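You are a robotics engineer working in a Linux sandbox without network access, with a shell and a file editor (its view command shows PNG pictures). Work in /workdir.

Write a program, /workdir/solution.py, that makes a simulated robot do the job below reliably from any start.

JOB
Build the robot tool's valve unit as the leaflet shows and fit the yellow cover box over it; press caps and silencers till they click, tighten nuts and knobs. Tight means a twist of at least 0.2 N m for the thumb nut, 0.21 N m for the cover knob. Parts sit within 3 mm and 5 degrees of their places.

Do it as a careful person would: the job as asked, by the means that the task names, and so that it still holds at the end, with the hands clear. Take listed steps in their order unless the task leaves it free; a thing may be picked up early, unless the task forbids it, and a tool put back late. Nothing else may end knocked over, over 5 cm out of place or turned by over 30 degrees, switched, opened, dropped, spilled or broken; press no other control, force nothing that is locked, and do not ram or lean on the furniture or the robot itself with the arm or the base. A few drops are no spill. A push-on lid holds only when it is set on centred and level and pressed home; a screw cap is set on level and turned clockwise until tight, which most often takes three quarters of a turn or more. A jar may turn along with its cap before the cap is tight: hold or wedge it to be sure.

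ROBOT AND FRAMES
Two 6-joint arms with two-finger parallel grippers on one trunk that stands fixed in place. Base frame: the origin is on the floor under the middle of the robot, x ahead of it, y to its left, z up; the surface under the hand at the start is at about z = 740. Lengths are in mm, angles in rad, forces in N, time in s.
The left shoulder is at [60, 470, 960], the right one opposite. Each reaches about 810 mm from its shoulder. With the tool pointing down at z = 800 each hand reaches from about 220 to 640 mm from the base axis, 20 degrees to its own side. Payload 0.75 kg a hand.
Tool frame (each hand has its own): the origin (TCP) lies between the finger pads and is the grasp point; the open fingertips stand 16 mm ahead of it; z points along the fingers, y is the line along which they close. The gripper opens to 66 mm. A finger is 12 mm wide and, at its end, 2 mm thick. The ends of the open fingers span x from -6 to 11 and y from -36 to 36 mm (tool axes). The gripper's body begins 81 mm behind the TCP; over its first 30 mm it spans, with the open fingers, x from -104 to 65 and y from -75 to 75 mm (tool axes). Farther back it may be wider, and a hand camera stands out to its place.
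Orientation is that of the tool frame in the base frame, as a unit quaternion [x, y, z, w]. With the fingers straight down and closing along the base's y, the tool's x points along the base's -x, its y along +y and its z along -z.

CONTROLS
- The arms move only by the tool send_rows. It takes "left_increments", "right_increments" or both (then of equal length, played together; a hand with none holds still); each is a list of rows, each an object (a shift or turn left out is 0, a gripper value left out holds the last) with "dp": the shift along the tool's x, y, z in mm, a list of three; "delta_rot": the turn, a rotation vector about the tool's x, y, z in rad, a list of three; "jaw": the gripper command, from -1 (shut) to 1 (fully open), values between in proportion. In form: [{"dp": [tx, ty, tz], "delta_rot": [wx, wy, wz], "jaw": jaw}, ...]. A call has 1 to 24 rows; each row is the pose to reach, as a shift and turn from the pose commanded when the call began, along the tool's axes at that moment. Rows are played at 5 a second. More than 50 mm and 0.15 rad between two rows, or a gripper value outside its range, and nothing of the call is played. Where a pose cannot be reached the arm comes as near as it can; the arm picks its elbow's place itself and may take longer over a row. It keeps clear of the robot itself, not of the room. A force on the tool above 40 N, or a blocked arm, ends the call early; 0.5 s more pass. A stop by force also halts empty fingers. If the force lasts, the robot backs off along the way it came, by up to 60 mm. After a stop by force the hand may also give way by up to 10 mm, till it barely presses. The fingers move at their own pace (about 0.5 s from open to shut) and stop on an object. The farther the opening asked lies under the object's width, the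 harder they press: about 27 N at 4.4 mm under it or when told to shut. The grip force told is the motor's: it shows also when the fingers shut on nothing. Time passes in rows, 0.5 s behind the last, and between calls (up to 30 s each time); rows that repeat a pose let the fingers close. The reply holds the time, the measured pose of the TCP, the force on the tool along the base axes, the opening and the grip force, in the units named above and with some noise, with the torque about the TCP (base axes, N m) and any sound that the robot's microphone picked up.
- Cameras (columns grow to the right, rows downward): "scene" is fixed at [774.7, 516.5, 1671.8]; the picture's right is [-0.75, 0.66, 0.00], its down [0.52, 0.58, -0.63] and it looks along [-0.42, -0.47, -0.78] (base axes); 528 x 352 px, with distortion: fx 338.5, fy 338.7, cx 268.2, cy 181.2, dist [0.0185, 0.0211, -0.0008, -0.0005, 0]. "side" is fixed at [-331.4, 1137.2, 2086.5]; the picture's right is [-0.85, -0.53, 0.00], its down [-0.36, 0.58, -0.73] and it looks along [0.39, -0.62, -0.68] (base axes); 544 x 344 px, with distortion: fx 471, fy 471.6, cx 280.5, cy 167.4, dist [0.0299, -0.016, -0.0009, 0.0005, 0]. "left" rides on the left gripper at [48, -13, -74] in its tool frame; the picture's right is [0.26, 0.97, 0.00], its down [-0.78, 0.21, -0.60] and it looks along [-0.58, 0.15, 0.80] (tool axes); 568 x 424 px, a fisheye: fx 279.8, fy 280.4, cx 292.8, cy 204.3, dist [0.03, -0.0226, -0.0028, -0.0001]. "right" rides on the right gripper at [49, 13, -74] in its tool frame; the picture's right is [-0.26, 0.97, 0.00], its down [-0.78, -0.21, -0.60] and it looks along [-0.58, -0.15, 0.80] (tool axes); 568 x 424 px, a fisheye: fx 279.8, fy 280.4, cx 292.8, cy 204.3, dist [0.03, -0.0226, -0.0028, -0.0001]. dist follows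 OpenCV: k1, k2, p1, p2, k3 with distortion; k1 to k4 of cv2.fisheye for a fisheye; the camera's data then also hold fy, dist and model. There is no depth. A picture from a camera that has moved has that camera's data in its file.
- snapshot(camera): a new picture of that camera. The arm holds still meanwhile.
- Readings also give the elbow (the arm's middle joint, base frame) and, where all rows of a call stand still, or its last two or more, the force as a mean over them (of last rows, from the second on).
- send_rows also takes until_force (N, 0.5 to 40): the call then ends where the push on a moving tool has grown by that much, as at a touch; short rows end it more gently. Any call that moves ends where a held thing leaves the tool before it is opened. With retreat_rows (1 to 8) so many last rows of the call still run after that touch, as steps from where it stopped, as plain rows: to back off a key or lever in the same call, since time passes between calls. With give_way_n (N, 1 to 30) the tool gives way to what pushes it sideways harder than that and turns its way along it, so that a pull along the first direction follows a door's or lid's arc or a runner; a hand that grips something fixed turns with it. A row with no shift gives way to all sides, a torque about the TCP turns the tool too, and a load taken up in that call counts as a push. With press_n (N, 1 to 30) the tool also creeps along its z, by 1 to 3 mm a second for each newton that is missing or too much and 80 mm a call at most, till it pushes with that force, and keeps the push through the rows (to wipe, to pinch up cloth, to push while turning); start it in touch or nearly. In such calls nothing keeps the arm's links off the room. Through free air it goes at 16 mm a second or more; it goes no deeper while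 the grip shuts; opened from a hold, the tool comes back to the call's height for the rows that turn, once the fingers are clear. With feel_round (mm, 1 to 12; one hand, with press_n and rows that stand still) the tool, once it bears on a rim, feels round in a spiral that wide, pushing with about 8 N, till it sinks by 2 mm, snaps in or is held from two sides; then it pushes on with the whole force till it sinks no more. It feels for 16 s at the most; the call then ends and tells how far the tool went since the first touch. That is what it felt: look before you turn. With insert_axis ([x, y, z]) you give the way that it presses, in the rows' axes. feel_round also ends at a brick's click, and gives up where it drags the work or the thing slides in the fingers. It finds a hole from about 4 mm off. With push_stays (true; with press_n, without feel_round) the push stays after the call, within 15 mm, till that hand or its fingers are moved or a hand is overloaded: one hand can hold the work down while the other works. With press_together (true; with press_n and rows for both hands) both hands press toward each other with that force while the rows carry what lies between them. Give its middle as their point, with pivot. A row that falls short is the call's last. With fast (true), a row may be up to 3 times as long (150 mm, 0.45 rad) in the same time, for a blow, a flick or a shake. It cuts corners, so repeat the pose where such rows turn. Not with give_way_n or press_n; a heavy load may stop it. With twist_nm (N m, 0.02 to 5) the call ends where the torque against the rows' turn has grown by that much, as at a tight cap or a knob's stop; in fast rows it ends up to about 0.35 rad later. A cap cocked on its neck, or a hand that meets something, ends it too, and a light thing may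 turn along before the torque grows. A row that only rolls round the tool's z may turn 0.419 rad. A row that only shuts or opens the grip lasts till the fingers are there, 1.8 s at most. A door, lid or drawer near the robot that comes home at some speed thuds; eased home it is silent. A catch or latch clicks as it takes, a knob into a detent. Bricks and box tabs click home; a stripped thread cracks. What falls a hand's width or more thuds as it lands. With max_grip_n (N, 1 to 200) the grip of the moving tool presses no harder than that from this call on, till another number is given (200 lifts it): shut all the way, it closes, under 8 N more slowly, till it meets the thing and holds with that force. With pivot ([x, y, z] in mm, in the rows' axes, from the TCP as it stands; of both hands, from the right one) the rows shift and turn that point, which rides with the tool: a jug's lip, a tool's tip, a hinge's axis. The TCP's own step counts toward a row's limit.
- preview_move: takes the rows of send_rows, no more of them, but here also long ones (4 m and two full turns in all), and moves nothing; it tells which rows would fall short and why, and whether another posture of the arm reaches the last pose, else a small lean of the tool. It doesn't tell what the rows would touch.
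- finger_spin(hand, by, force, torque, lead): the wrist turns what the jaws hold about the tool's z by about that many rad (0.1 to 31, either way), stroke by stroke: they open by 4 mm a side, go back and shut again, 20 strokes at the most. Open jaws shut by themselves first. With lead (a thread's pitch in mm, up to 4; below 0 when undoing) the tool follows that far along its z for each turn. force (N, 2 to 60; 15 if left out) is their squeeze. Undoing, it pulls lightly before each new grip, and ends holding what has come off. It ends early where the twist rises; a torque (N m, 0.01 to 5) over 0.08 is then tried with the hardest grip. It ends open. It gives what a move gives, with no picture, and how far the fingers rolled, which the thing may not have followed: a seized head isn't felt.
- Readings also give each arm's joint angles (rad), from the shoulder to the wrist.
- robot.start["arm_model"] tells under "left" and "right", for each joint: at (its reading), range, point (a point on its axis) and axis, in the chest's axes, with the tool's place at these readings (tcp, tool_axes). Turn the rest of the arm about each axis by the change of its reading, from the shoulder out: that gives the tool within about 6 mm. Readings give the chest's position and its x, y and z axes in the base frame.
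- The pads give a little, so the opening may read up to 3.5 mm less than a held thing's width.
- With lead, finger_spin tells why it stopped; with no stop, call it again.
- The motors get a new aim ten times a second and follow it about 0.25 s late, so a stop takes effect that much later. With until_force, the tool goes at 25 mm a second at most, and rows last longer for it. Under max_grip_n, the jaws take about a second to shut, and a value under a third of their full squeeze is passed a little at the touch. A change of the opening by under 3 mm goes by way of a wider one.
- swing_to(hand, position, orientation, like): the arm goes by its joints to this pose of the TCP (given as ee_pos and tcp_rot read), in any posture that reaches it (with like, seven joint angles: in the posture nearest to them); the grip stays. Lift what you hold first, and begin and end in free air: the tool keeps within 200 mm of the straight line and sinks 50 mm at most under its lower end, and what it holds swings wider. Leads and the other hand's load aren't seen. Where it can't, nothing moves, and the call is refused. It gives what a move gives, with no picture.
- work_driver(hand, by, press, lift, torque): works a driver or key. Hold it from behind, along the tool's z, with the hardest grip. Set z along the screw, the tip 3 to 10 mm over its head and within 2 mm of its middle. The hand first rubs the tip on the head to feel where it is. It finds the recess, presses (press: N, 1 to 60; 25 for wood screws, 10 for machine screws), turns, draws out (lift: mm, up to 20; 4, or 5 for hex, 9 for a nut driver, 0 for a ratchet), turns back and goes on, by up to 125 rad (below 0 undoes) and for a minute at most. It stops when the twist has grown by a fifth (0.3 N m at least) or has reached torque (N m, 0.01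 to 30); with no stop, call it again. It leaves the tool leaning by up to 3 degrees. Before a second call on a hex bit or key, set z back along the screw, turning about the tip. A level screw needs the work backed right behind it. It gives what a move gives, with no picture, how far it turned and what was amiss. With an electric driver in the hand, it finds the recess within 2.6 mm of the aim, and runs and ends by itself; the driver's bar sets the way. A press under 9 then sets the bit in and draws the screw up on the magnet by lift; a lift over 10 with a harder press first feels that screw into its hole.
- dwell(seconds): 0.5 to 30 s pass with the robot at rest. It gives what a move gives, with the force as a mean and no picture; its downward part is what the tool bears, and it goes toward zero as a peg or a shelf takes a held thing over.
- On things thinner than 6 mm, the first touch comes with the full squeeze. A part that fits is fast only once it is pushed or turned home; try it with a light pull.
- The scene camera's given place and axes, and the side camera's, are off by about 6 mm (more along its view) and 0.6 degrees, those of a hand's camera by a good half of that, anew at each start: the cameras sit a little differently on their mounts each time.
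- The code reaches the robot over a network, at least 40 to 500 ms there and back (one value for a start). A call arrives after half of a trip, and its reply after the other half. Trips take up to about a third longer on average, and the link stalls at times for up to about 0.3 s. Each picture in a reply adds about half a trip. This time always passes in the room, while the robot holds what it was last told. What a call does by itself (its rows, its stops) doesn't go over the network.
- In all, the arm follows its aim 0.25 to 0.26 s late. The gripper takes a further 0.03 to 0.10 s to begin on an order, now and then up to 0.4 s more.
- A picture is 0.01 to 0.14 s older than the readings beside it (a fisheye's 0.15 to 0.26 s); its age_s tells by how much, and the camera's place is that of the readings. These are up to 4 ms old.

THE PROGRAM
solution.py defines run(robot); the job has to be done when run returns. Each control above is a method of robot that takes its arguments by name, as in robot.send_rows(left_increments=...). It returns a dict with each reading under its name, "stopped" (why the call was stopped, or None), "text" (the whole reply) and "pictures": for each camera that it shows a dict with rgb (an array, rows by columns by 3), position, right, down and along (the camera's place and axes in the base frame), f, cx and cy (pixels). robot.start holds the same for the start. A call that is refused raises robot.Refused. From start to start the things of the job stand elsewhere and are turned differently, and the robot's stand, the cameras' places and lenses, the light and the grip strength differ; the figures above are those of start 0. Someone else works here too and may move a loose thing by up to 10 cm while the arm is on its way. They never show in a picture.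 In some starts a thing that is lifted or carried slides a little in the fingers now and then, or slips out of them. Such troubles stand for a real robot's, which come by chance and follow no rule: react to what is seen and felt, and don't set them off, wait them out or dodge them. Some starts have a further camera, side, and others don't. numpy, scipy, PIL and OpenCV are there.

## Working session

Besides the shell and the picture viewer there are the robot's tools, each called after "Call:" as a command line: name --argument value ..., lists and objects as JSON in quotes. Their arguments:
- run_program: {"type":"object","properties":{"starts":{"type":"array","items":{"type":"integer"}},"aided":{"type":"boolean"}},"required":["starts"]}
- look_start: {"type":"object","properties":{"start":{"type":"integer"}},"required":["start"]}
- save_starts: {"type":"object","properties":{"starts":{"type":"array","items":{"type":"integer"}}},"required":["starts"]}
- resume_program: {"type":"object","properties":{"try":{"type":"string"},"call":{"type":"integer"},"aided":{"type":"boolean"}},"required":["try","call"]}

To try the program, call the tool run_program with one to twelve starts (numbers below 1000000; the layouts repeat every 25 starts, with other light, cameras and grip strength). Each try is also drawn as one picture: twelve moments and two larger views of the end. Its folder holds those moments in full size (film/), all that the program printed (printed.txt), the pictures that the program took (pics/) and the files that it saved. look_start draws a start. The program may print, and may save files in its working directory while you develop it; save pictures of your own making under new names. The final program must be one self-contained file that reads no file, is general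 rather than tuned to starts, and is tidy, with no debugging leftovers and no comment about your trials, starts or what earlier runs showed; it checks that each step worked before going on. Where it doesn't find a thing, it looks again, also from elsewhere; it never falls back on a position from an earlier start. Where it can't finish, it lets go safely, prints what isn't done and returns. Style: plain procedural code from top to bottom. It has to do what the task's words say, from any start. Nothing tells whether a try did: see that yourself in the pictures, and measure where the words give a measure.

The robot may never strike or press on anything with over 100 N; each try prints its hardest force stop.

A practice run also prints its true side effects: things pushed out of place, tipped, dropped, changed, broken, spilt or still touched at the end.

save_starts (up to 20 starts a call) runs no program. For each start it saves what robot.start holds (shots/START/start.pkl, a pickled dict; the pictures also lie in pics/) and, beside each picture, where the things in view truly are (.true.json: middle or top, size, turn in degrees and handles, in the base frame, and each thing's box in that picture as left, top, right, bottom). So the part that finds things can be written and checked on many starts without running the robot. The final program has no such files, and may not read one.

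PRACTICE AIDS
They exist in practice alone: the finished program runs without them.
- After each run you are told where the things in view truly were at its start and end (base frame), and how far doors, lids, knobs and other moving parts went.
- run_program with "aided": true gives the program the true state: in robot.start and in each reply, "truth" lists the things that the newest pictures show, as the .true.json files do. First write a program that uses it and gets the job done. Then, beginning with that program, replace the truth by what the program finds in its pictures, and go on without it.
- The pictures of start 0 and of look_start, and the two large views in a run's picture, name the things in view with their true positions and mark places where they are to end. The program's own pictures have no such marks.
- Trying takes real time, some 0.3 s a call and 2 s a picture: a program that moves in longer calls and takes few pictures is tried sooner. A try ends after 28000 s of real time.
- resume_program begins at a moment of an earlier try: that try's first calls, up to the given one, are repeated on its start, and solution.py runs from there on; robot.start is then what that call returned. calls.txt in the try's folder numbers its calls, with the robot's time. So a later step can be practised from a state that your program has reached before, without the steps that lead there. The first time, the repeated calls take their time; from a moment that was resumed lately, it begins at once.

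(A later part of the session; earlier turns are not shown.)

```bash
cd /workdir && ls runs | tail -30; cat dev/ov.sh; cat dev/tr.sh; grep -n "stroke \|== plan thumb\|== plan cover" runs/021_start303/trace.txt | cut -c1-200 | head -120
```

```text
018_start109
018_start110
018_start111
018_start112
018_start116
018_start117
018_start119
018_start120
018_start121
018_start122
018_start124
020_start15
020_start16
020_start2
020_start7
021_start300
021_start301
021_start302
021_start303
021_start304
021_start306
021_start308
021_start313
021_start314
021_start316
021_start318
021_start323
022_start304
023_start300
024_start316
#!/bin/bash
# overview of a run: plans and events
for r in "$@"; do echo "=== $r"; awk '/^  #/{n=substr($1,2)+0} /^== plan/{s=$0; sub(/== plan /,"",s); gsub(/  */," ",s); sub(/\] [0-9.]* [0-9.]* stroke/,"] s",s); gsub(/\. /," ",s); gsub(/\.\]/,"]",s); printf "\n#%d %s", n, s} /LOST|SLIPPED|no route/{printf " %s", $1} /rub_in/{printf " rub"} /stopped in row/&&!/torque grew/{printf " STOP"} /out of reach/{printf " OOR"} /pulled up/{printf " pull%s",$4} /^   stroke/{printf " %s%s",$5,($3=="True"?"T":"")} /^   miss/{printf " m%s",$2} /heard:/{h=$0; sub(/.*heard: */,"",h); printf " <%s>", substr(h,1,12)}' /workdir/runs/$r/trace.txt | grep -iE "${G:-.}" | cut -c1-${W:-250}; done
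#!/bin/bash
# usage: tr.sh RUN from_call to_call
awk -v a=$2 -v b=$3 '/^  #/{n=substr($1,2)+0} n>=a&&n<=b' /workdir/runs/$1/trace.txt | sed "s/the commanded pose.*//; s/  */ /g; s/\[ /[/g; s/ \]/]/g; s/{'twist_nm': [0-9.]*}//" | cut -c1-${W:-170}
94:== plan silencer left cost 2.3 final w 15 tilt 24>24 [617. 114. 740.] [478.  32. 778.] 31.0 25.0 stroke 0
119:== plan silencer right cost 4.3 final w 15 tilt 35>35 [609. -46. 740.] [478. -32. 778.] 31.0 25.0 stroke 0
147:== plan valve left cost 1.5 final w 54 tilt 0>0 [295. 434. 740.] [427.  48. 780.] 66.0 64.0 stroke 0
174:== plan valve left cost 8.5 REGRIP w 54 tilt 30>40 [459. 303. 747.] [280. 180. 740.] 66.0 66.0 stroke 0
193:== plan valve left cost 1.2 final w 54 tilt 8>8 [280. 180. 740.] [427.  16. 780.] 66.0 64.0 stroke 0
220:== plan valve left cost 16.2 REGRIP w 54 tilt 15>15 [587. 242. 751.] [280. 180. 751.] 66.0 66.0 stroke 0
240:== plan valve left cost 10.3 REGRIP w 54 tilt 45>45 [280. 180. 751.] [240.  80. 740.] 66.0 66.0 stroke 0
257:== plan valve right cost 2.0 final w 54 tilt 0>0 [240.  80. 740.] [427. -48. 780.] 66.0 64.0 stroke 0
287:== plan blanking block left cost 1.8 final w 54 tilt 16>16 [420. 191. 740.] [427. -16. 780.] 66.0 64.0 stroke 0
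317:== plan clamp bar left cost 3.0 final w 18 tilt 16>16 [329. 287. 752.] [411.   0. 816.] 34.0 28.0 stroke 0
344:== plan thumb nut left cost 3.5 final w 26 tilt 16>16 [ 248. -116.  740.] [411.  76. 824.] 42.0 36.0 stroke 315
361:  #233 t=501 l 24 start_thread/stroke [412.3  75.4 848.7] off [ 3.9 -1.8 -0.6] 150.9 deg F [ 10. -13.   1.] Tz 0.02 w 23.4 g 20.8 {'twist_nm': 0.3}  
362:  #234 t=506 l 22 start_thread/stroke [410.6  77.3 848.4] off [ 2.2  0.2 -0.8] 0.4 deg F [ 11. -14.  -2.] Tz 0.01 w 23.4 g 20.7 {'twist_nm': 0.3}  
370:  #241 t=521 l 24 screw_down/stroke [413.4  73.3 849.5] off [ 5.4 -4.4  0.5] 150.6 deg F [ 17. -19.   2.] Tz 0.08 w 23.4 g 21.9 {'twist_nm': 0.3}  
371:  #242 t=526 l 22 screw_down/stroke [408.5  78.4 849.3] off [0.5 0.7 0.3] 0.4 deg F [  9. -12.  -1.] Tz 0.04 w 23.4 g 22.7 {'twist_nm': 0.3}  
372:   stroke 5.50 False sunk 1.7 height 6.4
378:  #248 t=541 l 24 screw_down/stroke [413.3  73.9 846.5] off [ 5.3 -3.8 -1.7] 151.1 deg F [ 18. -22.   3.] Tz 0.08 w 22.9 g 22.3 {'twist_nm': 0.3}  
379:  #249 t=546 l 22 screw_down/stroke [409.3  78.3 846.7] off [ 1.3  0.6 -1.5] 0.4 deg F [ 12. -13.  -1.] Tz 0.06 w 22.9 g 21.8 {'twist_nm': 0.3}  
380:   stroke 5.50 False sunk 2.6 height 3.8
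386:  #255 t=562 l 24 screw_down/stroke [414.1  72.1 844.4] off [ 6.1 -5.6 -2.8] 150.9 deg F [ 22. -27.  -1.] Tz 0.06 w 23.5 g 22.2 {'twist_nm': 0.3}  
387:  #256 t=567 l 22 screw_down/stroke [407.3  79.1 843.8] off [-0.7  1.4 -3.5] 0.5 deg F [ 10. -14.  -2.] Tz 0.06 w 23.5 g 21.6 {'twist_nm': 0.3}  
388:   stroke 5.50 False sunk 3.5 height 0.9
394:  #262 t=581 l 24 screw_down/stroke [413.1  74.  846.1] off [ 5.1 -3.7 -0.3] 150.7 deg F [ 20. -22.   2.] Tz 0.06 w 23.3 g 21.8 {'twist_nm': 0.3}  
395:  #263 t=586 l 22 screw_down/stroke [409.3  78.4 845.6] off [ 1.3  0.6 -0.8] 0.3 deg F [ 10. -13.  -0.] Tz 0.04 w 23.3 g 22.1 {'twist_nm': 0.3}  
396:   stroke 5.50 False sunk 4.4 height 2.7
402:  #269 t=602 l 24 screw_down/stroke [413.2  73.8 845.6] off [ 5.2 -3.9  0.1] 150.7 deg F [ 20. -22.   2.] Tz 0.06 w 23.2 g 22.1 {'twist_nm': 0.3}  
403:  #270 t=606 l 22 screw_down/stroke [409.   78.4 844.9] off [ 1.   0.6 -0.6] 0.3 deg F [ 10. -15.  -1.] Tz 0.04 w 23.2 g 22.2 {'twist_nm': 0.3}  
404:   stroke 5.50 False sunk 5.2 height 2.0
410:  #276 t=618 l  8 screw_down/stroke [413.2  78.9 843.6] off [ 0.7  0.3 -1.1] 0.1 deg F [-12.   9.   3.] Tz 0.17 w 23.3 g 22.0 {'twist_nm': 0.3}  
411:   stroke 0.94 False sunk 5.4 height 0.7
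415:== plan thumb nut right cost 7.1 final w 26 tilt 24>24 [613. -96. 740.] [411. -76. 824.] 42.0 36.0 stroke 210
437:  #294 t=659 r 24 start_thread/stroke [407.4 -75.1 849.4] off [-0.8 -4.1  0.1] 47.3 deg F [ -6. -10.   2.] Tz 0.21 w 23.4 g 22.5 {'twist_nm': 0.3}  
438:  #295 t=661 r  7 start_thread/stroke [409.9 -71.9 848.8] off [ 1.7 -0.9 -0.5] 0.2 deg F [-11. -16.   3.] Tz 0.14 w 23.4 g 21.6 {'twist_nm': 0.3}  
447:  #303 t=676 r 24 screw_down/stroke [409.2 -75.8 848. ] off [-0.  -3.4 -0.1] 47.5 deg F [ -3. -10.   2.] Tz 0.15 w 25.0 g 21.9 {'twist_nm': 0.3}  
448:  #304 t=678 r  7 screw_down/stroke [410.8 -73.6 847.5] off [ 1.6 -1.2 -0.6] 0.4 deg F [-11. -18.   3.] Tz 0.14 w 24.6 g 21.7 {'twist_nm': 0.3}  
449:   stroke 3.67 False sunk 1.2 height 3.1
454:  #309 t=692 r 24 screw_down/stroke [408.8 -75.5 846.6] off [-0.4 -3.1 -0.9] 47.1 deg F [ -5. -11.   2.] Tz 0.11 w 24.9 g 21.5 {'twist_nm': 0.3}  
455:  #310 t=694 r  7 screw_down/stroke [410.9 -73.2 846.1] off [ 1.7 -0.9 -1.4] 0.4 deg F [-10. -16.   2.] Tz 0.15 w 24.9 g 22.6 {'twist_nm': 0.3}  
456:   stroke 3.67 False sunk 1.8 height 1.7
461:  #315 t=707 r 24 screw_down/stroke [409.6 -76.  845.8] off [ 0.4 -3.7 -1.1] 53.8 deg F [-4. -9.  1.] Tz 0.08 w 23.3 g 21.5 {'twist_nm': 0.3}  
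462:  #316 t=709 r  8 screw_down/stroke [411.1 -74.1 845.5] off [ 1.9 -1.7 -1.4] 0.3 deg F [-10. -17.   3.] Tz 0.14 w 23.3 g 22.2 {'twist_nm': 0.3}  
463:   stroke 3.67 False sunk 2.3 height 1.1
468:  #321 t=723 r 24 screw_down/stroke [408.4 -75.6 845.1] off [-0.8 -3.2 -1.3] 47.7 deg F [ -5. -10.   2.] Tz 0.12 w 24.4 g 22.4 {'twist_nm': 0.3}  
469:  #322 t=725 r  7 screw_down/stroke [410.1 -73.  844.6] off [ 0.9 -0.6 -1.7] 0.2 deg F [-11. -17.   2.] Tz 0.17 w 24.4 g 21.9 {'twist_nm': 0.3}  
470:   stroke 3.67 False sunk 2.9 height 0.3
475:  #327 t=740 r 24 screw_down/stroke [407.6 -75.1 845.3] off [-1.6 -2.7 -0.5] 47.9 deg F [ -6. -11.   3.] Tz 0.14 w 24.9 g 21.2 {'twist_nm': 0.3}  
476:  #328 t=742 r  7 screw_down/stroke [409.9 -72.3 844.9] off [ 0.7  0.1 -0.8] 0.3 deg F [-10. -16.   4.] Tz 0.15 w 24.9 g 21.6 {'twist_nm': 0.3}  
477:   stroke 3.67 False sunk 3.5 height 0.5
482:  #333 t=756 r 24 screw_down/stroke [410.2 -75.8 844.1] off [ 1.  -3.4 -1. ] 47.5 deg F [ -6. -11.   2.] Tz 0.16 w 23.3 g 22.2 {'twist_nm': 0.3}  
483:  #334 t=758 r  7 screw_down/stroke [411.2 -74.4 843.9] off [ 2.  -2.  -1.3] 0.5 deg F [-12. -18.   5.] Tz 0.15 w 23.3 g 21.8 {'twist_nm': 0.3}  
484:   stroke 3.67 False sunk 4.1 height -0.5
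489:  #339 t=771 r 24 screw_down/stroke [407.1 -75.3 842.7] off [-2.1 -2.9 -1.9] 47.4 deg F [ -7. -12.   1.] Tz 0.12 w 23.6 g 21.9 {'twist_nm': 0.3}  
490:  #340 t=773 r  7 screw_down/stroke [409.4 -72.1 842.3] off [ 0.2  0.3 -2.3] 0.6 deg F [ -8. -15.   0.] Tz 0.2 w 23.5 g 22.2 {'twist_nm': 0.3}  
491:   stroke 3.67 False sunk 4.7 height -2.1
496:  #345 t=786 r 24 screw_down/stroke [409.8 -75.7 844.3] off [ 0.6 -3.3  0.3] 47.3 deg F [ -5. -10.   2.] Tz 0.13 w 24.9 g 21.5 {'twist_nm': 0.3}  
497:  #346 t=788 r  7 screw_down/stroke [411.1 -74.1 843.9] off [ 1.9 -1.7 -0.1] 0.3 deg F [-11. -17.   4.] Tz 0.16 w 24.9 g 22.3 {'twist_nm': 0.3}  
498:   stroke 3.67 False sunk 5.3 height -0.5
504:  #352 t=803 r 24 screw_down/stroke [406.6 -75.2 842.9] off [-2.6 -2.8 -0.5] 47.6 deg F [ -6. -11.   2.] Tz 0.11 w 23.6 g 21.9 {'twist_nm': 0.3}  
505:  #353 t=805 r  7 screw_down/stroke [409.5 -71.3 842.4] off [ 0.3  1.1 -1. ] 0.2 deg F [-11. -15.   2.] Tz 0.13 w 23.4 g 21.8 {'twist_nm': 0.3}  
506:   stroke 3.67 False sunk 5.8 height -2.0
511:  #358 t=819 r 24 screw_down/stroke [398.  -75.5 838.7] off [-11.2  -3.2  -4.1] 55.5 deg F [-13. -18.   5.] Tz 0.16 w 19.3 g 21.6 {'twist_nm': 0.3}  
512:  #359 t=820 r  8 screw_down/stroke [391.6 -68.9 827.2] off [-17.5   3.4 -15.6] 40.0 deg F [ 9. 17. -5.] Tz -0.18 w 0.0 g 15.4 {'twist_nm': 0.3} stopped in row 4 (right hand): the held thing left 
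513:   stroke 2.96 False sunk 6.3 height -17.2
520:  #366 t=840 r 24 screw_down/stroke [390.9 -72.  826.3] off [-18.3   0.3 -16.2] 54.3 deg F [ 9. 15. -5.] Tz -0.05 w 0.0 g 17.6 {'twist_nm': 0.3} stopped in row 24 (right hand): the held thing left
521:   stroke 2.72 False sunk 6.7 height -18.0
526:  #371 t=853 r 24 screw_down/stroke [397.8 -73.8 838.7] off [-11.4  -1.4  -3.8] 48.3 deg F [-13. -16.   3.] Tz 0.1 w 18.8 g 21.8 {'twist_nm': 0.3}  
527:  #372 t=854 r  7 screw_down/stroke [391.4 -69.1 829.5] off [-17.8   3.2 -13.1] 47.9 deg F [ 8. 15. -5.] Tz -0.15 w 0.0 g 17.3 {'twist_nm': 0.3} stopped in row 2 (right hand): the held thing left 
528:   stroke 2.84 False sunk 7.2 height -14.9
533:  #377 t=866 r 24 screw_down/stroke [393.3 -85.3 832.2] off [-15.9 -13.  -10.4] 67.3 deg F [3. 7. 3.] Tz -0.03 w 0.0 g 17.2 {'twist_nm': 0.3} stopped in row 23 (right hand): the held thing left th
534:   stroke 2.48 False sunk 7.6 height -12.2
539:  #382 t=878 r 17 screw_down/stroke [400.1 -85.4 835.6] off [-7.7 -6.5 -6.9] 2.3 deg F [-18. -21.   8.] Tz 0.01 w 15.5 g 22.1 {'twist_nm': 0.3}  
540:   stroke 1.99 False sunk 7.9 height -8.7
550:  #392 t=905 l 24 screw_down/stroke [413.   74.  843.7] off [ 5.  -3.8 -0.8] 152.4 deg F [ 17. -23.   3.] Tz 0.35 w 23.1 g 21.9 {'twist_nm': 0.3}  
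551:  #393 t=910 l 22 screw_down/stroke [423.5  76.9 843.9] off [15.5 -0.8 -0.6] 28.8 deg F [ 0.  4. -3.] Tz -0.07 w 16.4 g 21.8 {'twist_nm': 0.3} stopped in row 20 (left hand): the force on the tool 
552:   stroke 5.02 False sunk 6.2 height 1.0
558:  #399 t=920 l 24 screw_down/stroke [411.5  73.8 845. ] off [ 3.5 -3.9  1.3] 64.0 deg F [ 9. -8.  4.] Tz -0.31 w 23.2 g 22.2 {'twist_nm': 0.3} stopped in row 5 (left hand): the torque grew by the 
559:   stroke 0.36 True sunk 6.3 height 2.1
567:  #407 t=933 l 24 screw_down/stroke [411.4  75.6 844. ] off [ 3.4 -2.2  0.2] 98.0 deg F [10. -9.  3.] Tz -0.2 w 24.5 g 21.6 {'twist_nm': 0.3} stopped in row 9 (left hand): the torque grew by the a
568:   stroke 0.96 True sunk 6.4 height 1.1
579:  #418 t=959 r 24 screw_down/stroke [390.9 -72.4 825.2] off [-18.3  -0.1 -17.4] 61.3 deg F [ 8. 14. -6.] Tz -0.04 w 0.1 g 15.3 {'twist_nm': 0.3} stopped in row 24 (right hand): the held thing left
580:   stroke 2.60 False sunk 8.3 height -19.2
585:  #423 t=972 r 24 screw_down/stroke [390.7 -72.8 825.6] off [-18.5  -0.5 -17. ] 61.4 deg F [ 8. 14. -5.] Tz -0.06 w 0.0 g 17.3 {'twist_nm': 0.3} stopped in row 24 (right hand): the held thing left
586:   stroke 2.60 False sunk 8.7 height -18.8
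591:  #428 t=985 r 24 screw_down/stroke [399.2 -73.6 839.4] off [-10.   -1.2  -3.2] 48.6 deg F [-13. -17.   5.] Tz 0.33 w 20.8 g 22.0 {'twist_nm': 0.3}  
592:  #429 t=987 r  7 screw_down/stroke [393.2 -67.6 828.6] off [-16.    4.7 -14. ] 34.2 deg F [ 9. 17. -5.] Tz -0.19 w 0.1 g 17.4 {'twist_nm': 0.3} stopped in row 4 (right hand): the held thing left 
593:   stroke 3.07 False sunk 9.2 height -15.8
600:  #436 t=1005 r 10 screw_down/stroke [411.3 -88.  837.6] off [ 0.4 -7.3 -4.9] 1.1 deg F [ 9.  4. -1.] Tz 0.11 w 20.8 g 22.1 {'twist_nm': 0.3}  
601:   stroke 1.15 False sunk 9.4 height -6.7
605:== plan coil left cost 1.2 final w 26 tilt 8>8 [400. 269. 740.] [440.  48. 816.] 42.0 36.0 stroke 0
631:== plan coil left cost 3.2 final w 26 tilt 30>30 [580.  41. 740.] [440.  16. 816.] 42.0 36.0 stroke 0
664:== plan coil left cost 7.0 final w 26 tilt 45>45 [754. 260. 740.] [440. -48. 816.] 42.0 36.0 stroke 0
691:== plan cap left cost 1.1 final w 18 tilt 8>8 [422. 395. 740.] [440.  48. 840.] 34.0 28.0 stroke 0
716:== plan cap left cost 1.6 final w 18 tilt 8>8 [254.  14. 740.] [440.  16. 840.] 34.0 28.0 stroke 0
739:== plan cap left cost 3.1 final w 18 tilt 16>16 [237. 314. 740.] [440. -48. 840.] 34.0 28.0 stroke 0
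763:== plan knob right cost 8.6 REGRIP w 29 tilt 0>0 [ 508. -176.  740.] [240.   0. 740.] 45.0 45.0 stroke 0
785:== plan cover right cost 12.7 REGRIP w 11 tilt 0>0 [ 402. -296.  740.] [ 440. -290.  740.] 27.0 27.0 stroke 0
802:== plan cover right cost 7.5 final w 11 tilt 37>37 [ 440. -290.  740.] [440.   0. 752.] 27.0 21.0 stroke 0
840:== plan knob left cost 2.5 final w 29 tilt 0>0 [240.   0. 740.] [470.  95. 860.] 45.0 39.0 stroke 300
866:  #618 t=1352 l 24 start_thread/stroke [469.3  97.5 891.7] off [-0.7  2.4 -0.9] 136.9 deg F [-3.  3. -4.] Tz 0.06 w 29.0 g 22.4 {'twist_nm': 0.3}  
867:  #619 t=1357 l 20 start_thread/stroke [472.5  95.3 890.9] off [ 2.5  0.1 -1.7] 0.9 deg F [-12.  12.  -3.] Tz 0.09 w 29.0 g 22.0 {'twist_nm': 0.3}  
876:  #627 t=1373 l 24 screw_down/stroke [470.3  96.8 888.9] off [0.2 1.7 0.6] 136.9 deg F [-2.  3. 10.] Tz 0.03 w 28.5 g 21.9 {'twist_nm': 0.3}  
877:  #628 t=1378 l 20 screw_down/stroke [471.9  95.3 888.5] off [1.9 0.1 0.3] 0.6 deg F [ 6. -6.  9.] Tz 0.05 w 28.2 g 21.9 {'twist_nm': 0.3}  
878:   stroke 5.24 False sunk 2.1 height 6.5
885:  #635 t=1394 l 24 screw_down/stroke [470.5  95.5 884.7] off [ 0.4  0.3 -2.5] 136.6 deg F [-13.  12.   1.] Tz 0.07 w 28.0 g 21.4 {'twist_nm': 0.3}  
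886:  #636 t=1398 l 20 screw_down/stroke [470.9  96.1 884. ] off [ 0.8  0.9 -3.2] 0.5 deg F [-1.  1.  4.] Tz 0.1 w 27.8 g 22.1 {'twist_nm': 0.3}  
887:   stroke 5.24 False sunk 3.1 height 2.0
894:  #643 t=1414 l 24 screw_down/stroke [470.8  95.4 883.4] off [ 0.7  0.3 -2.8] 136.9 deg F [-3.  3.  4.] Tz 0.08 w 29.3 g 22.2 {'twist_nm': 0.3}  
895:  #644 t=1419 l 20 screw_down/stroke [470.3  95.7 882.9] off [ 0.2  0.5 -3.3] 0.7 deg F [-1.  1.  3.] Tz 0.08 w 29.3 g 22.0 {'twist_nm': 0.3}  
896:   stroke 5.24 False sunk 4.2 height 0.9
902:  #650 t=1433 l 24 screw_down/stroke [471.1  95.6 882.9] off [ 1.   0.5 -2.3] 136.7 deg F [-2.  4.  7.] Tz 0.07 w 27.7 g 22.3 {'twist_nm': 0.3}  
903:  #651 t=1438 l 20 screw_down/stroke [470.4  95.6 882.5] off [ 0.3  0.5 -2.7] 0.5 deg F [ 9. -7. 10.] Tz 0.11 w 27.7 g 21.8 {'twist_nm': 0.3}  
904:   stroke 5.24 False sunk 5.2 height 0.5
910:  #657 t=1452 l 24 screw_down/stroke [471.   95.3 882.1] off [ 0.9  0.1 -2. ] 136.8 deg F [ 2. -3.  5.] Tz 0.06 w 28.7 g 21.4 {'twist_nm': 0.3}  
911:  #658 t=1457 l 20 screw_down/stroke [470.4  95.7 881.4] off [ 0.3  0.6 -2.7] 1.0 deg F [ 4. -2.  6.] Tz 0.12 w 28.7 g 22.1 {'twist_nm': 0.3}  
912:   stroke 5.24 False sunk 6.2 height -0.6
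918:  #664 t=1471 l 24 screw_down/stroke [470.4  96.  882.8] off [ 0.3  0.8 -0.3] 137.2 deg F [-5.  6.  5.] Tz 0.04 w 29.4 g 21.8 {'twist_nm': 0.3}  
919:  #665 t=1476 l 20 screw_down/stroke [471.4  95.5 882.5] off [ 1.3  0.3 -0.5] 0.7 deg F [-0.  0.  6.] Tz 0.03 w 29.0 g 22.4 {'twist_nm': 0.3}  
920:   stroke 5.24 False sunk 7.3 height 0.5
928:  #673 t=1491 l 24 screw_down/stroke [469.9  95.5 879.6] off [-0.2  0.3 -2.4] 158.9 deg F [ 4. -3.  2.] Tz -0.27 w 27.2 g 22.4 {'twist_nm': 0.3} stopped in row 16 (left hand): the torque grew by t
929:   stroke 1.78 True sunk 7.6 height -2.4
```

```bash
cd /workdir && ls runs/021_start303; cat runs/021_start303/printed.txt | head; G="nut|knob" W=330 dev/ov.sh 021_start30{0,1,2,4,6,8} 021_start31{3,4,6,8} 021_start323
```

```text
c
calls.txt
film
film.png
pics
printed.txt
solution.py
trace.txt
v
Not done: a thumb nut is not tight.
=== 021_start300
#221 thumb nut left cost 2.4 final w 26 tilt 0>0 [265 42 740] [368 26 824] s 315 pull3.6 1.7 2.6 3.5 4.4 5.2 5.4
#281 thumb nut right cost 2.6 final w 26 tilt 0>0 [ 428 -303 740] [ 368 -126 824] s 300 pull11.2 pull11.6 pull13.9 pull1.6 1.7 2.5 3.3 4.2 5.0 5.8 6.1T 6.2T 6.3T 6.3T
#560 knob right cost 8.6 REGRIP w 29 tilt 0>0 [ 512 -334 740] [230 0 740] s 0
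#579 knob left cost 3.2 final w 29 tilt 0>0 [230 0 740] [427 45 860] s 315 pull0.3 2.2 3.3 4.4 5.5 6.6 7.6T 7.6T
#658 knob right cost 2.8 final w 29 tilt 8>8 [ 222 -215 740] [ 427 -145 860] s 315 pull0.3 2.2 3.3 4.4 5.5 6.6 7.7 7.9T 8.0T
=== 021_start301
#169 thumb nut left cost 2.2 final w 26 tilt 0>0 [276 52 740] [419 173 824] s 315 pull-0.0 1.7 2.6 3.5 4.4 5.2 5.4
#226 thumb nut left cost 2.8 final w 26 tilt 0>0 [291 -47 740] [419 21 824] s 315 pull-0.2 1.7 2.6 3.5 4.4 5.2 6.0T 6.1T 6.2T 6.3T
=== 021_start302
#185 thumb nut left cost 3.1 final w 26 tilt 16>16 [526 75 740] [367 127 824] s 330 LOST
#194 thumb nut left cost 3.1 final w 26 tilt 16>16 [525 76 740] [367 127 824] s 330 pull0.4 1.8 2.7 3.7 4.6 5.4
#243 thumb nut right cost 3.9 final w 26 tilt 8>8 [ 207 -160 740] [367 -25 824] s 285 pull1.6 1.6 2.4 3.2 4.0 4.8 5.5 6.3 STOP 6.9 7.0T 7.0T 6.3 6.7T 6.8T
=== 021_start304
#236 thumb nut left cost 2.3 final w 26 tilt 0>0 [246 -5 740] [423 78 824] s 315 pull1.3 1.7 2.6 3.5 4.4 5.2 5.4
#297 thumb nut right cost 8.4 final w 26 tilt 35>35 [622 -73 740] [423 -74 824] s 165 STOP pull1.7 pull14.8 pull1.7 0.9 1.4 1.8 2.3 2.8 3.2 3.7 4.1 4.6 5.0 5.5 6.0 6.1T STOP 6.5 6.5T 6.2T 6.3T
#550 knob right cost 8.4 REGRIP w 29 tilt 0>0 [ 454 -208 740] [250 10 740] s 0
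#603 knob left cost 2.7 final w 29 tilt 0>0 [250 10 740] [482 97 860] s 300 pull1.3 2.1 3.1 4.2 5.2 6.2 7.3 7.6T 7.7T
#684 knob right cost 3.2 final w 29 tilt 0>0 [ 304 -188 740] [482 -93 860] s 315 pull1.3 2.2 3.3 4.4 5.5 6.6 7.6T 7.7T
=== 021_start306
#166 thumb nut left cost 3.0 final w 26 tilt 8>8 [584 166 740] [417 177 824] s 300 pull2.1 1.7 2.5 3.3 4.2 5.0 5.4
#223 thumb nut left cost 4.9 final w 26 tilt 16>16 [344 -84 740] [417 25 824] s 180 pull1.1 1.0 1.5 2.0 2.5 3.0 3.5 4.0 4.5 5.0 5.5 6.0 6.2T STOP 6.3 STOP 6.5 STOP 6.8 6.9T 6.2 6.3T 6.4T
#474 knob right cost 7.9 REGRIP w 29 tilt 8>8 [266 -30 740] [250 80 740] s 0
=== 021_start308
#87 knob right cost 18.1 REGRIP w 29 tilt 27>27 [555 1 740] [ 280 -100 740] s 0
#248 thumb nut right cost 7.4 final w 26 tilt 16>16 [ 557 -225 740] [417 26 824] s 120 LOST
#256 thumb nut right cost 7.6 final w 26 tilt 16>16 [ 271 -166 740] [417 26 824] s 120 pull20.7 pull0.1 0.7 1.0 1.3 1.7 2.0 2.3 2.7 3.0 3.3 3.7 4.0 4.3 4.7 5.0 5.3 5.4
#394 thumb nut right cost 3.7 final w 26 tilt 16>16 [ 628 -265 740] [ 416 -126 824] s 315 pull1.0 1.7 2.6 3.5 4.4 5.2 6.1T 6.2T 5.7 6.1 6.2T 6.2T
#648 knob left cost 19.2 REGRIP w 29 tilt 46>46 [612 3 740] [390 150 740] s 0
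#695 knob left cost 6.7 final w 29 tilt 16>16 [390 150 740] [476 45 860] s 120 pull0.3 0.8 1.2 1.7 2.1 2.5 2.9 3.3 3.7 4.2 4.6 5.0 5.4 5.8 6.3 6.7 7.1 7.5 7.7T 7.8T
#846 knob right cost 2.7 final w 29 tilt 0>0 [ 280 -100 740] [ 475 -145 860] s 300 pull0.3 2.1 3.1 4.2 5.2 6.2 7.3 7.7T 7.7T
=== 021_start313
#185 thumb nut left cost 3.3 final w 26 tilt 16>16 [370 -74 740] [465 178 824] s 315 LOST
#194 thumb nut left cost 3.4 final w 26 tilt 16>16 [370 -74 740] [465 178 824] s 315 pull0.9 1.7 2.6 3.5 4.4 5.2 5.4
#258 thumb nut right cost 10.0 final w 26 tilt 24>24 [ 485 -160 740] [465 26 824] s 90 pull0.2 0.5 0.7 1.0 1.2 1.5 1.7 2.0 2.2 2.5 2.7 3.0 3.2 3.5 3.7 4.0 4.2 4.5 4.7 5.0 5.2 5.5 5.7 6.0 6.1T 6.2T 6.3 6.3T 6.4T
#597 knob left cost 20.7 REGRIP w 29 tilt 41>41 [649 55 740] [310 230 740] s 0
#657 knob left cost 2.3 final w 29 tilt 0>0 [310 230 740] [524 197 860] s 300 pull1.3 2.1 3.1 4.2 5.2 6.2 7.3 7.7T 7.8T
#738 knob right cost 11.6 final w 29 tilt 35>35 [618 -74 740] [524 7 860] s 90 STOP pull0.2 STOP STOP
#764 knob right cost 17.1 REGRIP w 28.6 tilt 36>36 [524 9 884] [330 -70 740] s 0 STOP SLIPPED LOST
=== 021_start314
#173 thumb nut left cost 2.3 final w 26 tilt 0>0 [289 54 740] [415 77 824] s 300 pull0.3 1.7 2.5 3.3 4.2 5.0 5.4
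#230 thumb nut right cost 2.7 final w 26 tilt 0>0 [ 329 -250 740] [415 -75 824] s 300 pull15.4 pull17.4 pull0.5 1.7 2.5 3.3 4.2 5.0 5.8 6.3T 6.3T 6.2 6.3T 6.3T
#466 knob left cost 11.8 REGRIP w 29 tilt 40>40 [600 27 740] [240 120 740] s 0
#516 knob left cost 2.8 final w 29 tilt 0>0 [240 120 740] [474 96 860] s 300 pull0.1 2.1 3.1 4.2 5.2 6.2 7.3 7.7T 7.8T
#591 knob right cost 7.0 final w 29 tilt 24>24 [ 576 -119 740] [474 -94 860] s 180 pull1.0 1.3 1.9 2.5 3.1 3.8 4.4 5.0 5.6 6.3 6.9 7.5 7.6T 7.7T
=== 021_start316
#261 thumb nut right cost 7.9 REGRIP w 26 tilt 0>0 [ 442 -230 740] [260 -60 740] s 0
#275 thumb nut left cost 2.5 final w 26 tilt 0>0 [260 -60 740] [419 76 824] s 315 pull14.5 pull2.2 1.7 2.6 3.5 4.4 5.2 5.4
#351 thumb nut right cost 2.6 final w 26 tilt 0>0 [ 345 -193 740] [419 -76 824] s 300 pull1.4 1.7 2.5 3.3 4.2 5.0 5.8 STOP 6.5 6.6T 6.7T 6.3 OOR STOP 6.3T 6.4T
#568 knob left cost 11.7 REGRIP w 29 tilt 40>40 [600 34 740] [250 130 740] s 0
#618 knob left cost 2.7 final w 29 tilt 0>0 [250 130 740] [478 95 860] s 300 pull1.4 2.1 3.1 4.2 5.2 6.2 7.3 7.7T 7.7T
#698 knob right cost 3.0 final w 29 tilt 0>0 [ 289 -210 740] [478 -95 860] s 315 pull1.0 2.2 3.3 4.4 5.5 6.6 7.7 7.7T 7.7T
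=== 021_start318
#188 thumb nut left cost 2.2 final w 26 tilt 0>0 [286 218 740] [431 178 824] s 315 pull0.2 1.7 2.6 3.5 4.4 5.2 5.4
#247 thumb nut left cost 2.9 final w 26 tilt 0>0 [252 157 740] [431 26 824] s 315 pull6.3 1.7 2.6 3.5 4.4 5.2 6.1 6.4T 6.5T 6.3 6.4T STOP 6.7 6.8T
#462 knob right cost 8.4 REGRIP w 29 tilt 8>8 [ 383 -117 740] [260 80 740] s 0
#477 knob left cost 13.3 REGRIP w 29 tilt 50>50 [674 59 740] [260 210 740] s 0
=== 021_start323
#228 thumb nut right cost 3.0 final w 26 tilt 0>0 [ 350 -393 740] [418 -22 824] s 285 pull0.0 1.6 2.4 3.2 4.0 4.8 5.4
#287 thumb nut right cost 2.2 final w 26 tilt 0>0 [ 248 -130 740] [ 418 -174 824] s 315 OOR OOR pull0.3 1.7 2.6 3.5 4.4 5.2 6.1 6.2T 6.2T 6.2 7.0 7.1T 7.2T
#535 knob right cost 9.2 final w 29 tilt 24>24 [ 505 -303 740] [477 -3 860] s 90 pull-0.2 0.6 0.9 1.2 1.6 1.9 2.2 2.5 2.8 3.1 3.4 3.7 4.1 4.4 4.7 5.0 5.3 5.6 5.9 6.2 6.6 6.9 7.2 7.5 7.6T 7.7T
#736 knob right cost 2.5 final w 29 tilt 8>8 [ 358 -285 740] [ 477 -193 860] s 300 pull-0.0 2.1 3.1 4.2 5.2 6.2 7.3 7.7T 7.8T
```

```bash
cd /workdir && for f in runs/01[5-9]_*/trace.txt runs/021_*/trace.txt; do awk -v f=$f '/^== plan/{p=$0; n=0} /^  #/{n++; l2=l1; l1=$0} /SLIPPED/{print f, substr(p,9,90); print "    n=" n, substr(l2,1,150); print "       ", substr(l1,1,230)}' $f; done | sed 's/  */ /g; s/runs\///; s/\/trace.txt//'
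```

```text
016_start100 thumb nut right cost 2.1 final w 26 tilt 0>0 [ 427. -304. 740.] [ 367. -127. 824.] 42.0 
 n=19 #346 t=706 r 4 seat_part/lower [ 370.3 -127.1 848.3] off [ 1. -0.5 4. ] 0.3 deg F [-2. -5. 28.] Tz 0.14 w 22.4 g 33.0 
 #347 t=714 r 24 screw_down/stroke [ 365.2 -146.5 841.2] off [ -3.3 -21.3 -7.2] 138.2 deg F [-16. -25. 22.] Tz 0.5 w 12.3 g 32.7 {'twist_nm': 0.32} 
016_start103 thumb nut right cost 6.1 final w 26 tilt 24>24 [615. -98. 740.] [412. -76. 824.] 42.0 36.0
 n=17 #397 picture 54 right
 #398 t=960 r 6 seat_part/come_down [421.6 -84.2 849.9] off [ 1.2 -2.2 2.3] 0.5 deg F [ 2. 0. -2.] Tz 0.01 w 0.1 g 23.7 stopped in row 6 (right hand): the force on the tool passed its limit at 40 N (the readings are from afte
016_start107 coil left cost 7.3 REGRIP w 26 tilt 30>30 [582. 68. 740.] [240. 30. 740.] 42.0 42.0 stro
 n=10 #618 t=1226 l 3 pick/rise [576.9 73.2 787.9] off [-1.3 1.5 -5.8] 0.5 deg F [ 14. -11. -9.] Tz 0.0 w 23.0 g 27.0 
 #619 t=1230 l 20 put/travel [334.8 24.9 819.5] off [92.9 -8.4 30.3] 19.0 deg F [-7. 10. 2.] Tz 0.13 w 0.2 g 21.7 stopped in row 15 (left hand): the held thing left the tool; the commanded pose is now the measured one 
018_start105 clamp bar left cost 1.7 final w 18 tilt 0>0 [277. 318. 752.] [416. 50. 816.] 34.0 28.0 st
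 n=9 #162 t=371 l 1 ke_move/pick/set_fingers [274.7 332.5 770. ] off [-0.8 0.6 -0.6] 0.3 deg F [0. 0. 6.] Tz -0.04 w 17.3 g 32.7 
 #163 t=372 l 3 pick/rise [275.8 331.6 798.4] off [ 1.1 -0.9 -1.6] 0.2 deg F [ 0. 1. -9.] Tz -0.01 w 0.0 g 25.5 
018_start105 coil left cost 1.8 final w 26 tilt 16>16 [330. 388. 740.] [445. 2. 816.] 42.0 36.0 strok
 n=6 #423 t=1013 l 1 ke_move/pick/set_fingers [335.9 385.8 769. ] off [-0.3 -0.5 0. ] 0.2 deg F [-2. -0. 6.] Tz -0.09 w 24.4 g 33.5 
 #424 t=1014 l 3 pick/rise [338.1 386.3 798.1] off [ 2.2 0.4 -1. ] 0.3 deg F [-0. 1. -9.] Tz 0.02 w 0.0 g 15.7 
018_start109 silencer left cost 4.1 final w 15 tilt 35>35 [665. 144. 740.] [489. -68. 778.] 31.0 25.0 s
 n=13 #58 t=125 l 3 pick/rise [663.4 146.1 800.6] off [-0. 1.2 -4.6] 0.8 deg F [20. -9. -7.] Tz -0.03 w 14.0 g 22.0 
 #59 t=128 l 18 put/travel [614.5 65.7 879.1] off [127.7 133. 31.2] 1.4 deg F [14. -9. 1.] Tz -0.01 w 0.1 g 17.5 stopped in row 10 (left hand): the held thing left the tool; the commanded pose is now the measured one heard: 
018_start109 blanking block right cost 1.1 final w 54 tilt 8>8 [250. -50. 740.] [ 438. -116. 780.] 66.
 n=9 #245 t=493 r 3 pick/rise [256.9 -48. 805.8] off [ 1.5 -0.2 -2.8] 0.7 deg F [-0. 0. -8.] Tz -0.12 w 53.9 g 0.6 
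 #246 t=494 r 24 put/travel [257.5 -46.4 812.7] off [-180.1 65.8 -36.3] 90.4 deg F [-0. -1. 5.] Tz 0.01 w 0.4 g 15.3 stopped in row 2 (right hand): the held thing left the tool; the commanded pose is now the measured one 
018_start109 thumb nut right cost 2.3 final w 26 tilt 0>0 [ 336. -306. 740.] [422. -24. 824.] 42.0 36.
 n=21 #307 t=610 r 15 start_thread/turn_back [423.7 -24.5 850. ] off [ 0.1 -0.1 -4. ] 1.0 deg F [-19. -23. -6.] Tz -0.1 w 23.0 g 22.2 {'fast': True} 
 #308 t=612 r 2 put/seat_part [425.6 -22.7 865.7] off [2.1 1.6 2.3] 0.7 deg F [12. 14. 3.] Tz 0.06 w 0.0 g 17.5 stopped in row 2 (right hand): the held thing left the tool; the commanded pose is now the measured one 
018_start110 blanking block left cost 1.8 final w 54 tilt 16>16 [395. 205. 740.] [431. -15. 780.] 66.0 
 n=6 #164 t=367 l 1 ke_move/pick/set_fingers [398.2 208.9 775.7] off [-0.6 0.4 -1.2] 0.2 deg F [-1. 0. 4.] Tz 0.04 w 53.0 g 32.9 
 #165 t=370 l 3 pick/rise [399.6 208.7 805.7] off [ 1.4 -0.2 -0. ] 0.3 deg F [ 2. -2. 1.] Tz -0.02 w 0.0 g 23.4 stopped in row 3 (left hand): the held thing left the tool; the commanded pose is now the measured one 
018_start110 cover right cost 10.1 REGRIP w 11.1 tilt 40>40 [ 331. -320. 740.] [ 330. -320. 740.] 27.
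 n=1 #571 t=1286 r 3 pick/rise [ 333.9 -318.3 914.8] off [0.3 0.2 2.4] 0.2 deg F [-0. 1. -6.] Tz -0.09 w 11.8 g 0.1 
 #572 t=1289 r 8 put/travel [ 335.1 -317.7 918.2] off [2.1 0.6 9.2] 0.7 deg F [4. 2. 3.] Tz 0.03 w 0.0 g 26.1 stopped in row 1 (right hand): the held thing left the tool; the commanded pose is now the measured one 
018_start111 thumb nut right cost 2.9 final w 26 tilt 16>16 [ 596. -143. 740.] [ 414. -276. 824.] 42.
 n=21 #346 t=764 r 3 start_thread/is_fast [ 418.5 -269.9 855.2] off [0.2 0.6 0.5] 0.7 deg F [-11. -8. -19.] Tz -0.01 w 23.2 g 27.0 
 #347 t=767 r 16 start_thread/turn_back [ 417.1 -283. 861.7] off [-2.5 -6.5 1.3] 105.3 deg F [11. 3. -0.] Tz 0.01 w 0.0 g 21.0 {'fast': True} stopped in row 13 (right hand): the held thing left the tool; the commanded pose is
018_start117 thumb nut right cost 8.3 REGRIP w 26 tilt 24>24 [ 608. -139. 740.] [240. 30. 740.] 42.0 
 n=9 #284 t=580 r 3 pick/rise [ 600.7 -146.4 779. ] off [-3.5 -2.6 -7.3] 1.2 deg F [ 9. 5. -9.] Tz 0.02 w 23.2 g 19.9 
 #285 t=583 r 24 put/travel [ 556.7 -104.7 907.1] off [ 311.6 -134.7 124.2] 103.4 deg F [-12. -8. -2.] Tz 0.12 w 0.0 g 16.0 stopped in row 12 (right hand): the held thing left the tool; the commanded pose is now the measured
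018_start120 valve left cost 0.8 final w 54 tilt 0>0 [380. 470. 740.] [379. 48. 780.] 66.0 64.0 stroke
 n=9 #93 t=189 l 3 pick/rise [387.8 468. 808. ] off [ 0.7 -1.3 -0.6] 0.4 deg F [ 1. -0. -8.] Tz 0.03 w 54.3 g 0.1 
 #94 t=195 l 24 put/travel [374.3 42.1 938.1] off [-4.8 -2.2 88.7] 0.5 deg F [-11. 15. -4.] Tz 0.05 w 8.0 g 23.8 
018_start120 thumb nut right cost 7.4 final w 26 tilt 16>16 [ 533. -133. 740.] [363. 76. 824.] 42.0 3
 n=26 #243 picture 51 right
 #244 t=472 r 5 seat_part/come_down [366.1 73.1 870.3] off [0.5 0.9 2.6] 4.5 deg F [-11. -15. -2.] Tz -0.03 w 0.0 g 18.1 stopped in row 1 (right hand): the held thing left the tool; the commanded pose is now the measured one 
018_start120 thumb nut left cost 2.2 final w 26 tilt 8>8 [230. 80. 740.] [363. 76. 824.] 42.0 36.0 st
 n=56 #364 t=698 l 5 start_thread/lower [366.8 65.3 845.4] off [-0.6 -2.7 4.2] 0.6 deg F [ 0. -1. 14.] Tz 0.11 w 20.1 g 21.6 
 #365 t=703 l 24 start_thread/stroke [358.6 85. 844.7] off [-13.8 12. -0.6] 150.9 deg F [ 4. -6. 8.] Tz 0.11 w 19.7 g 21.1 {'twist_nm': 0.32} 
018_start121 coil left cost 1.9 final w 26 tilt 16>16 [302. 460. 740.] [441. 3. 816.] 42.0 36.0 strok
 n=7 #406 t=890 l 1 ke_move/pick/set_fingers [306.7 458.2 768. ] off [-0.4 -0.3 -1.1] 0.3 deg F [-4. 0. 4.] Tz -0.03 w 24.7 g 33.2 
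 #407 t=891 l 3 pick/rise [308.8 457.4 797.1] off [ 2.2 -0.9 -1. ] 0.2 deg F [ 0. 2. -9.] Tz -0.08 w 0.0 g 25.4 
018_start122 valve left cost 4.4 final w 54 tilt 30>30 [630. 127. 740.] [432. 118. 780.] 66.0 64.0 stro
 n=6 #109 t=216 l 1 ke_move/pick/set_fingers [627. 127. 777.6] off [ 0.6 -0.1 -0.4] 0.2 deg F [-3. 2. 3.] Tz 0.06 w 53.4 g 32.0 
 #110 t=217 l 3 pick/rise [627.5 125.2 805.3] off [ 0.5 -1.8 -2.2] 0.5 deg F [ 4. -3. -7.] Tz -0.08 w 43.1 g 0.1 
021_start300 valve left cost 7.9 REGRIP w 54 tilt 16>16 [615. 275. 740.] [230. 90. 740.] 66.0 66.0 str
 n=9 #135 t=313 l 1 ke_move/pick/set_fingers [612.8 281.4 774.3] off [-0.2 0. -1.8] 0.2 deg F [24. -5. -0.] Tz -0.15 w 53.2 g 32.0 
 #136 t=315 l 3 pick/rise [613.6 281.9 804. ] off [ 0.9 0.5 -0.3] 0.1 deg F [-1. 0. -2.] Tz 0.11 w 7.8 g 31.7 
021_start313 knob right cost 17.1 REGRIP w 28.6 tilt 36>36 [524. 9. 884.] [330. -70. 740.] 44.6 44.6 
 n=1 #764 t=1656 r 3 put/rise [519.6 4.1 898.4] off [ -2.9 -1.3 -18. ] 1.9 deg F [ 5. 4. -28.] Tz 0.12 w 27.3 g 32.7 
 #765 t=1660 r 23 put/travel [521.1 7.8 938.7] off [191.3 80.5 146.9] 58.3 deg F [2. 4. 4.] Tz -0.08 w 0.0 g 23.4 stopped in row 4 (right hand): the held thing left the tool; the commanded pose is now the measured one 
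021_start316 silencer left cost 1.2 final w 15 tilt 16>16 [621. 426. 740.] [486. 32. 778.] 31.0 25.0 s
 n=10 #55 t=135 l 3 pick/rise [620.5 426.8 801.5] off [ 0.1 0.4 -3.2] 0.4 deg F [ 2. -0. -9.] Tz -0.02 w 13.7 g 25.1 
 #56 t=138 l 23 put/travel [623. 421.9 875.9] off [137.2 390.2 29.5] 15.7 deg F [16. -1. -1.] Tz 0.0 w 0.0 g 20.1 stopped in row 8 (left hand): the held thing left the tool; the commanded pose is now the measured one 
021_start316 silencer left cost 0.9 final w 15 tilt 16>16 [607. 250. 740.] [486. 32. 778.] 31.0 25.0 s
 n=11 #72 t=165 l 3 pick/rise [605.1 249.9 803.6] off [-0.2 0.1 -2.5] 0.3 deg F [ 3. -1. -8.] Tz 0.02 w 15.2 g 0.1 
 #73 t=166 l 17 put/travel [605.4 249.4 806.3] off [119.2 217.7 -41.6] 15.4 deg F [-1. 0. 3.] Tz -0.04 w 0.0 g 19.2 stopped in row 1 (left hand): the held thing left the tool; the commanded pose is now the measured one 
```

```bash
cd /workdir && cat dev/t80.py dev/rf.py; ls dev; ls runs/020_start2 runs/020_start2/d | head -60; cat dev/x_drop.py 2>/dev/null
```

```text
exec(open('/workdir/dev/rf.py').read())
for run in sys.argv[1:]:
    job,views=load(run); parts=job['parts']; o=[]
    def shares(kind,F,vs,scene):
        prior=standing_leeway(kind,F,5,0.1,8*DEG if len(kind['turns'])<24 or F[2,2]<.9 else .001)
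        r=[fit(v,kind['model'],F,[own_fingers(job,v)]+scene,prior,(5,3,2)) for v in vs[:4]]
        n=np.array([len(x['edges']['points']) if x['count'] else 0 for x in r]); s=np.array([x['share'] for x in r])
        return s@n/(n.sum()+1)
    for p in parts:
        for v in views: 
            if 'ways' not in v: expect(job,v,scene_of(job)[:5])
        o.append((shares(p['kind'],p['pose'],showing(views,p['kind'],p['pose']),scene_of(job,p)),p['kind']['name']))
    for v in views: expect(job,v,scene_of(job))
    g=[]
    for kind in (COIL,KNOB,VALVE,NUT,CAP):
        for rest in kind['rests'][:2]:
            for F in likely_poses(views,kind,rest,2):
                s=settled(views,kind,F)
                if s['total']>0.3*s['area']+30: g.append('%s %.2f/%d sh %.2f'%(kind['name'],s['total']/s['area'],s['area'],shares(kind,s['pose'],s['views'],scene_of(job))))
    print(run[-3:],['%s %.2f'%(n,s) for s,n in sorted(o)[:3]],'GHOSTS',g,flush=True)
# re-run the finding on a run's survey pictures
import sys,os,pickle,glob,time; sys.path.insert(0,'/workdir'); sys.path.insert(0,'/workdir/dev'); os.chdir('/workdir/tmp')
import solution as S
from solution import *
np.set_printoptions(precision=2,suppress=True,linewidth=200)
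def load_view(run,n,job):
    d=pickle.load(open(f'/workdir/runs/{run}/v/{n:03d}.pkl','rb')); arm=job[d['hand']]
    v=make_view(d['picture'],tool_of(arm,d['joints'])@mount_of(arm),table_span(job),d['job'][d['hand']]['table'])
    v.update(joints=d['joints'],hand=d['hand'],width=d['width'],other_joints=d['job'][other_hand(d['hand'])]['joints'],k=n); return v
def load(run):
    f=min(glob.glob(f'/workdir/runs/{run}/c/*.pkl'),key=lambda p:int(p.split('/')[-1][:-4]))
    job=unstrip(pickle.load(open(f,'rb'))); views=[load_view(run,n,job) for n in range(job['npic']+1)]
    return job,views
def crops(views,p,R=30,K=3,most=12):
    from cam import tile
    ims=[]
    for v in views:
        u=project(v,np.array(p,float))
        if in_picture(v,u,0):
            im=cv2.getRectSubPix(v['rgb'],(2*R,2*R),tuple(u.tolist())); im=cv2.resize((255*(im/255.)**.75).astype(np.uint8),None,fx=K,fy=K,interpolation=cv2.INTER_CUBIC)
            cv2.putText(im,str(v['k']),(4,16),0,.55,(255,255,0),2); ims.append(im)
    return ims[:most]
__pycache__
build.py
build_with.sh
cam.py
cmp.py
data.py
drop_test.py
dry.py
ed.py
fake.py
jl.py
jq.py
lib.py
map.py
ov.sh
plot.py
rf.py
sheet.py
sol_exp1.py
t1.py
t10.py
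t11.py
t12.py
t13.py
t14.py
t15.py
t16.py
t17.py
t18.py
t19.py
t2.py
t20.py
t21.py
t22.py
t23.py
t24.py
t25.py
t26.py
t27.py
t28.py
t29.py
t3.py
t30.py
t31.py
t32.py
t33.py
t34.py
t35.py
t36.py
t37.py
t38.py
t39.py
t4.py
t40.py
t41.py
t42.py
t43.py
t44.py
t45.py
t46.py
t47.py
t48.py
t49.py
t5.py
t50.py
t51.py
t52.py
t53.py
t54.py
t55.py
t56.py
t57.py
t58.py
t59.py
t6.py
t60.py
t61.py
t7.py
t70.py
t71.py
t72.py
t73.py
t74.py
t75.py
t8.py
t80.py
t9.py
tq.py
tq2.py
tr.sh
vis.py
vis_head.py
x_lift.py
runs/020_start2:
calls.txt
d
film
film.png
pics
printed.txt
solution.py
trace.txt
v

runs/020_start2/d:
00.pkl
01.pkl
02.pkl
03.pkl
04.pkl
05.pkl
06.pkl
08.pkl
09.pkl
10.pkl
11.pkl
12.pkl
13.pkl
14.pkl
15.pkl
```

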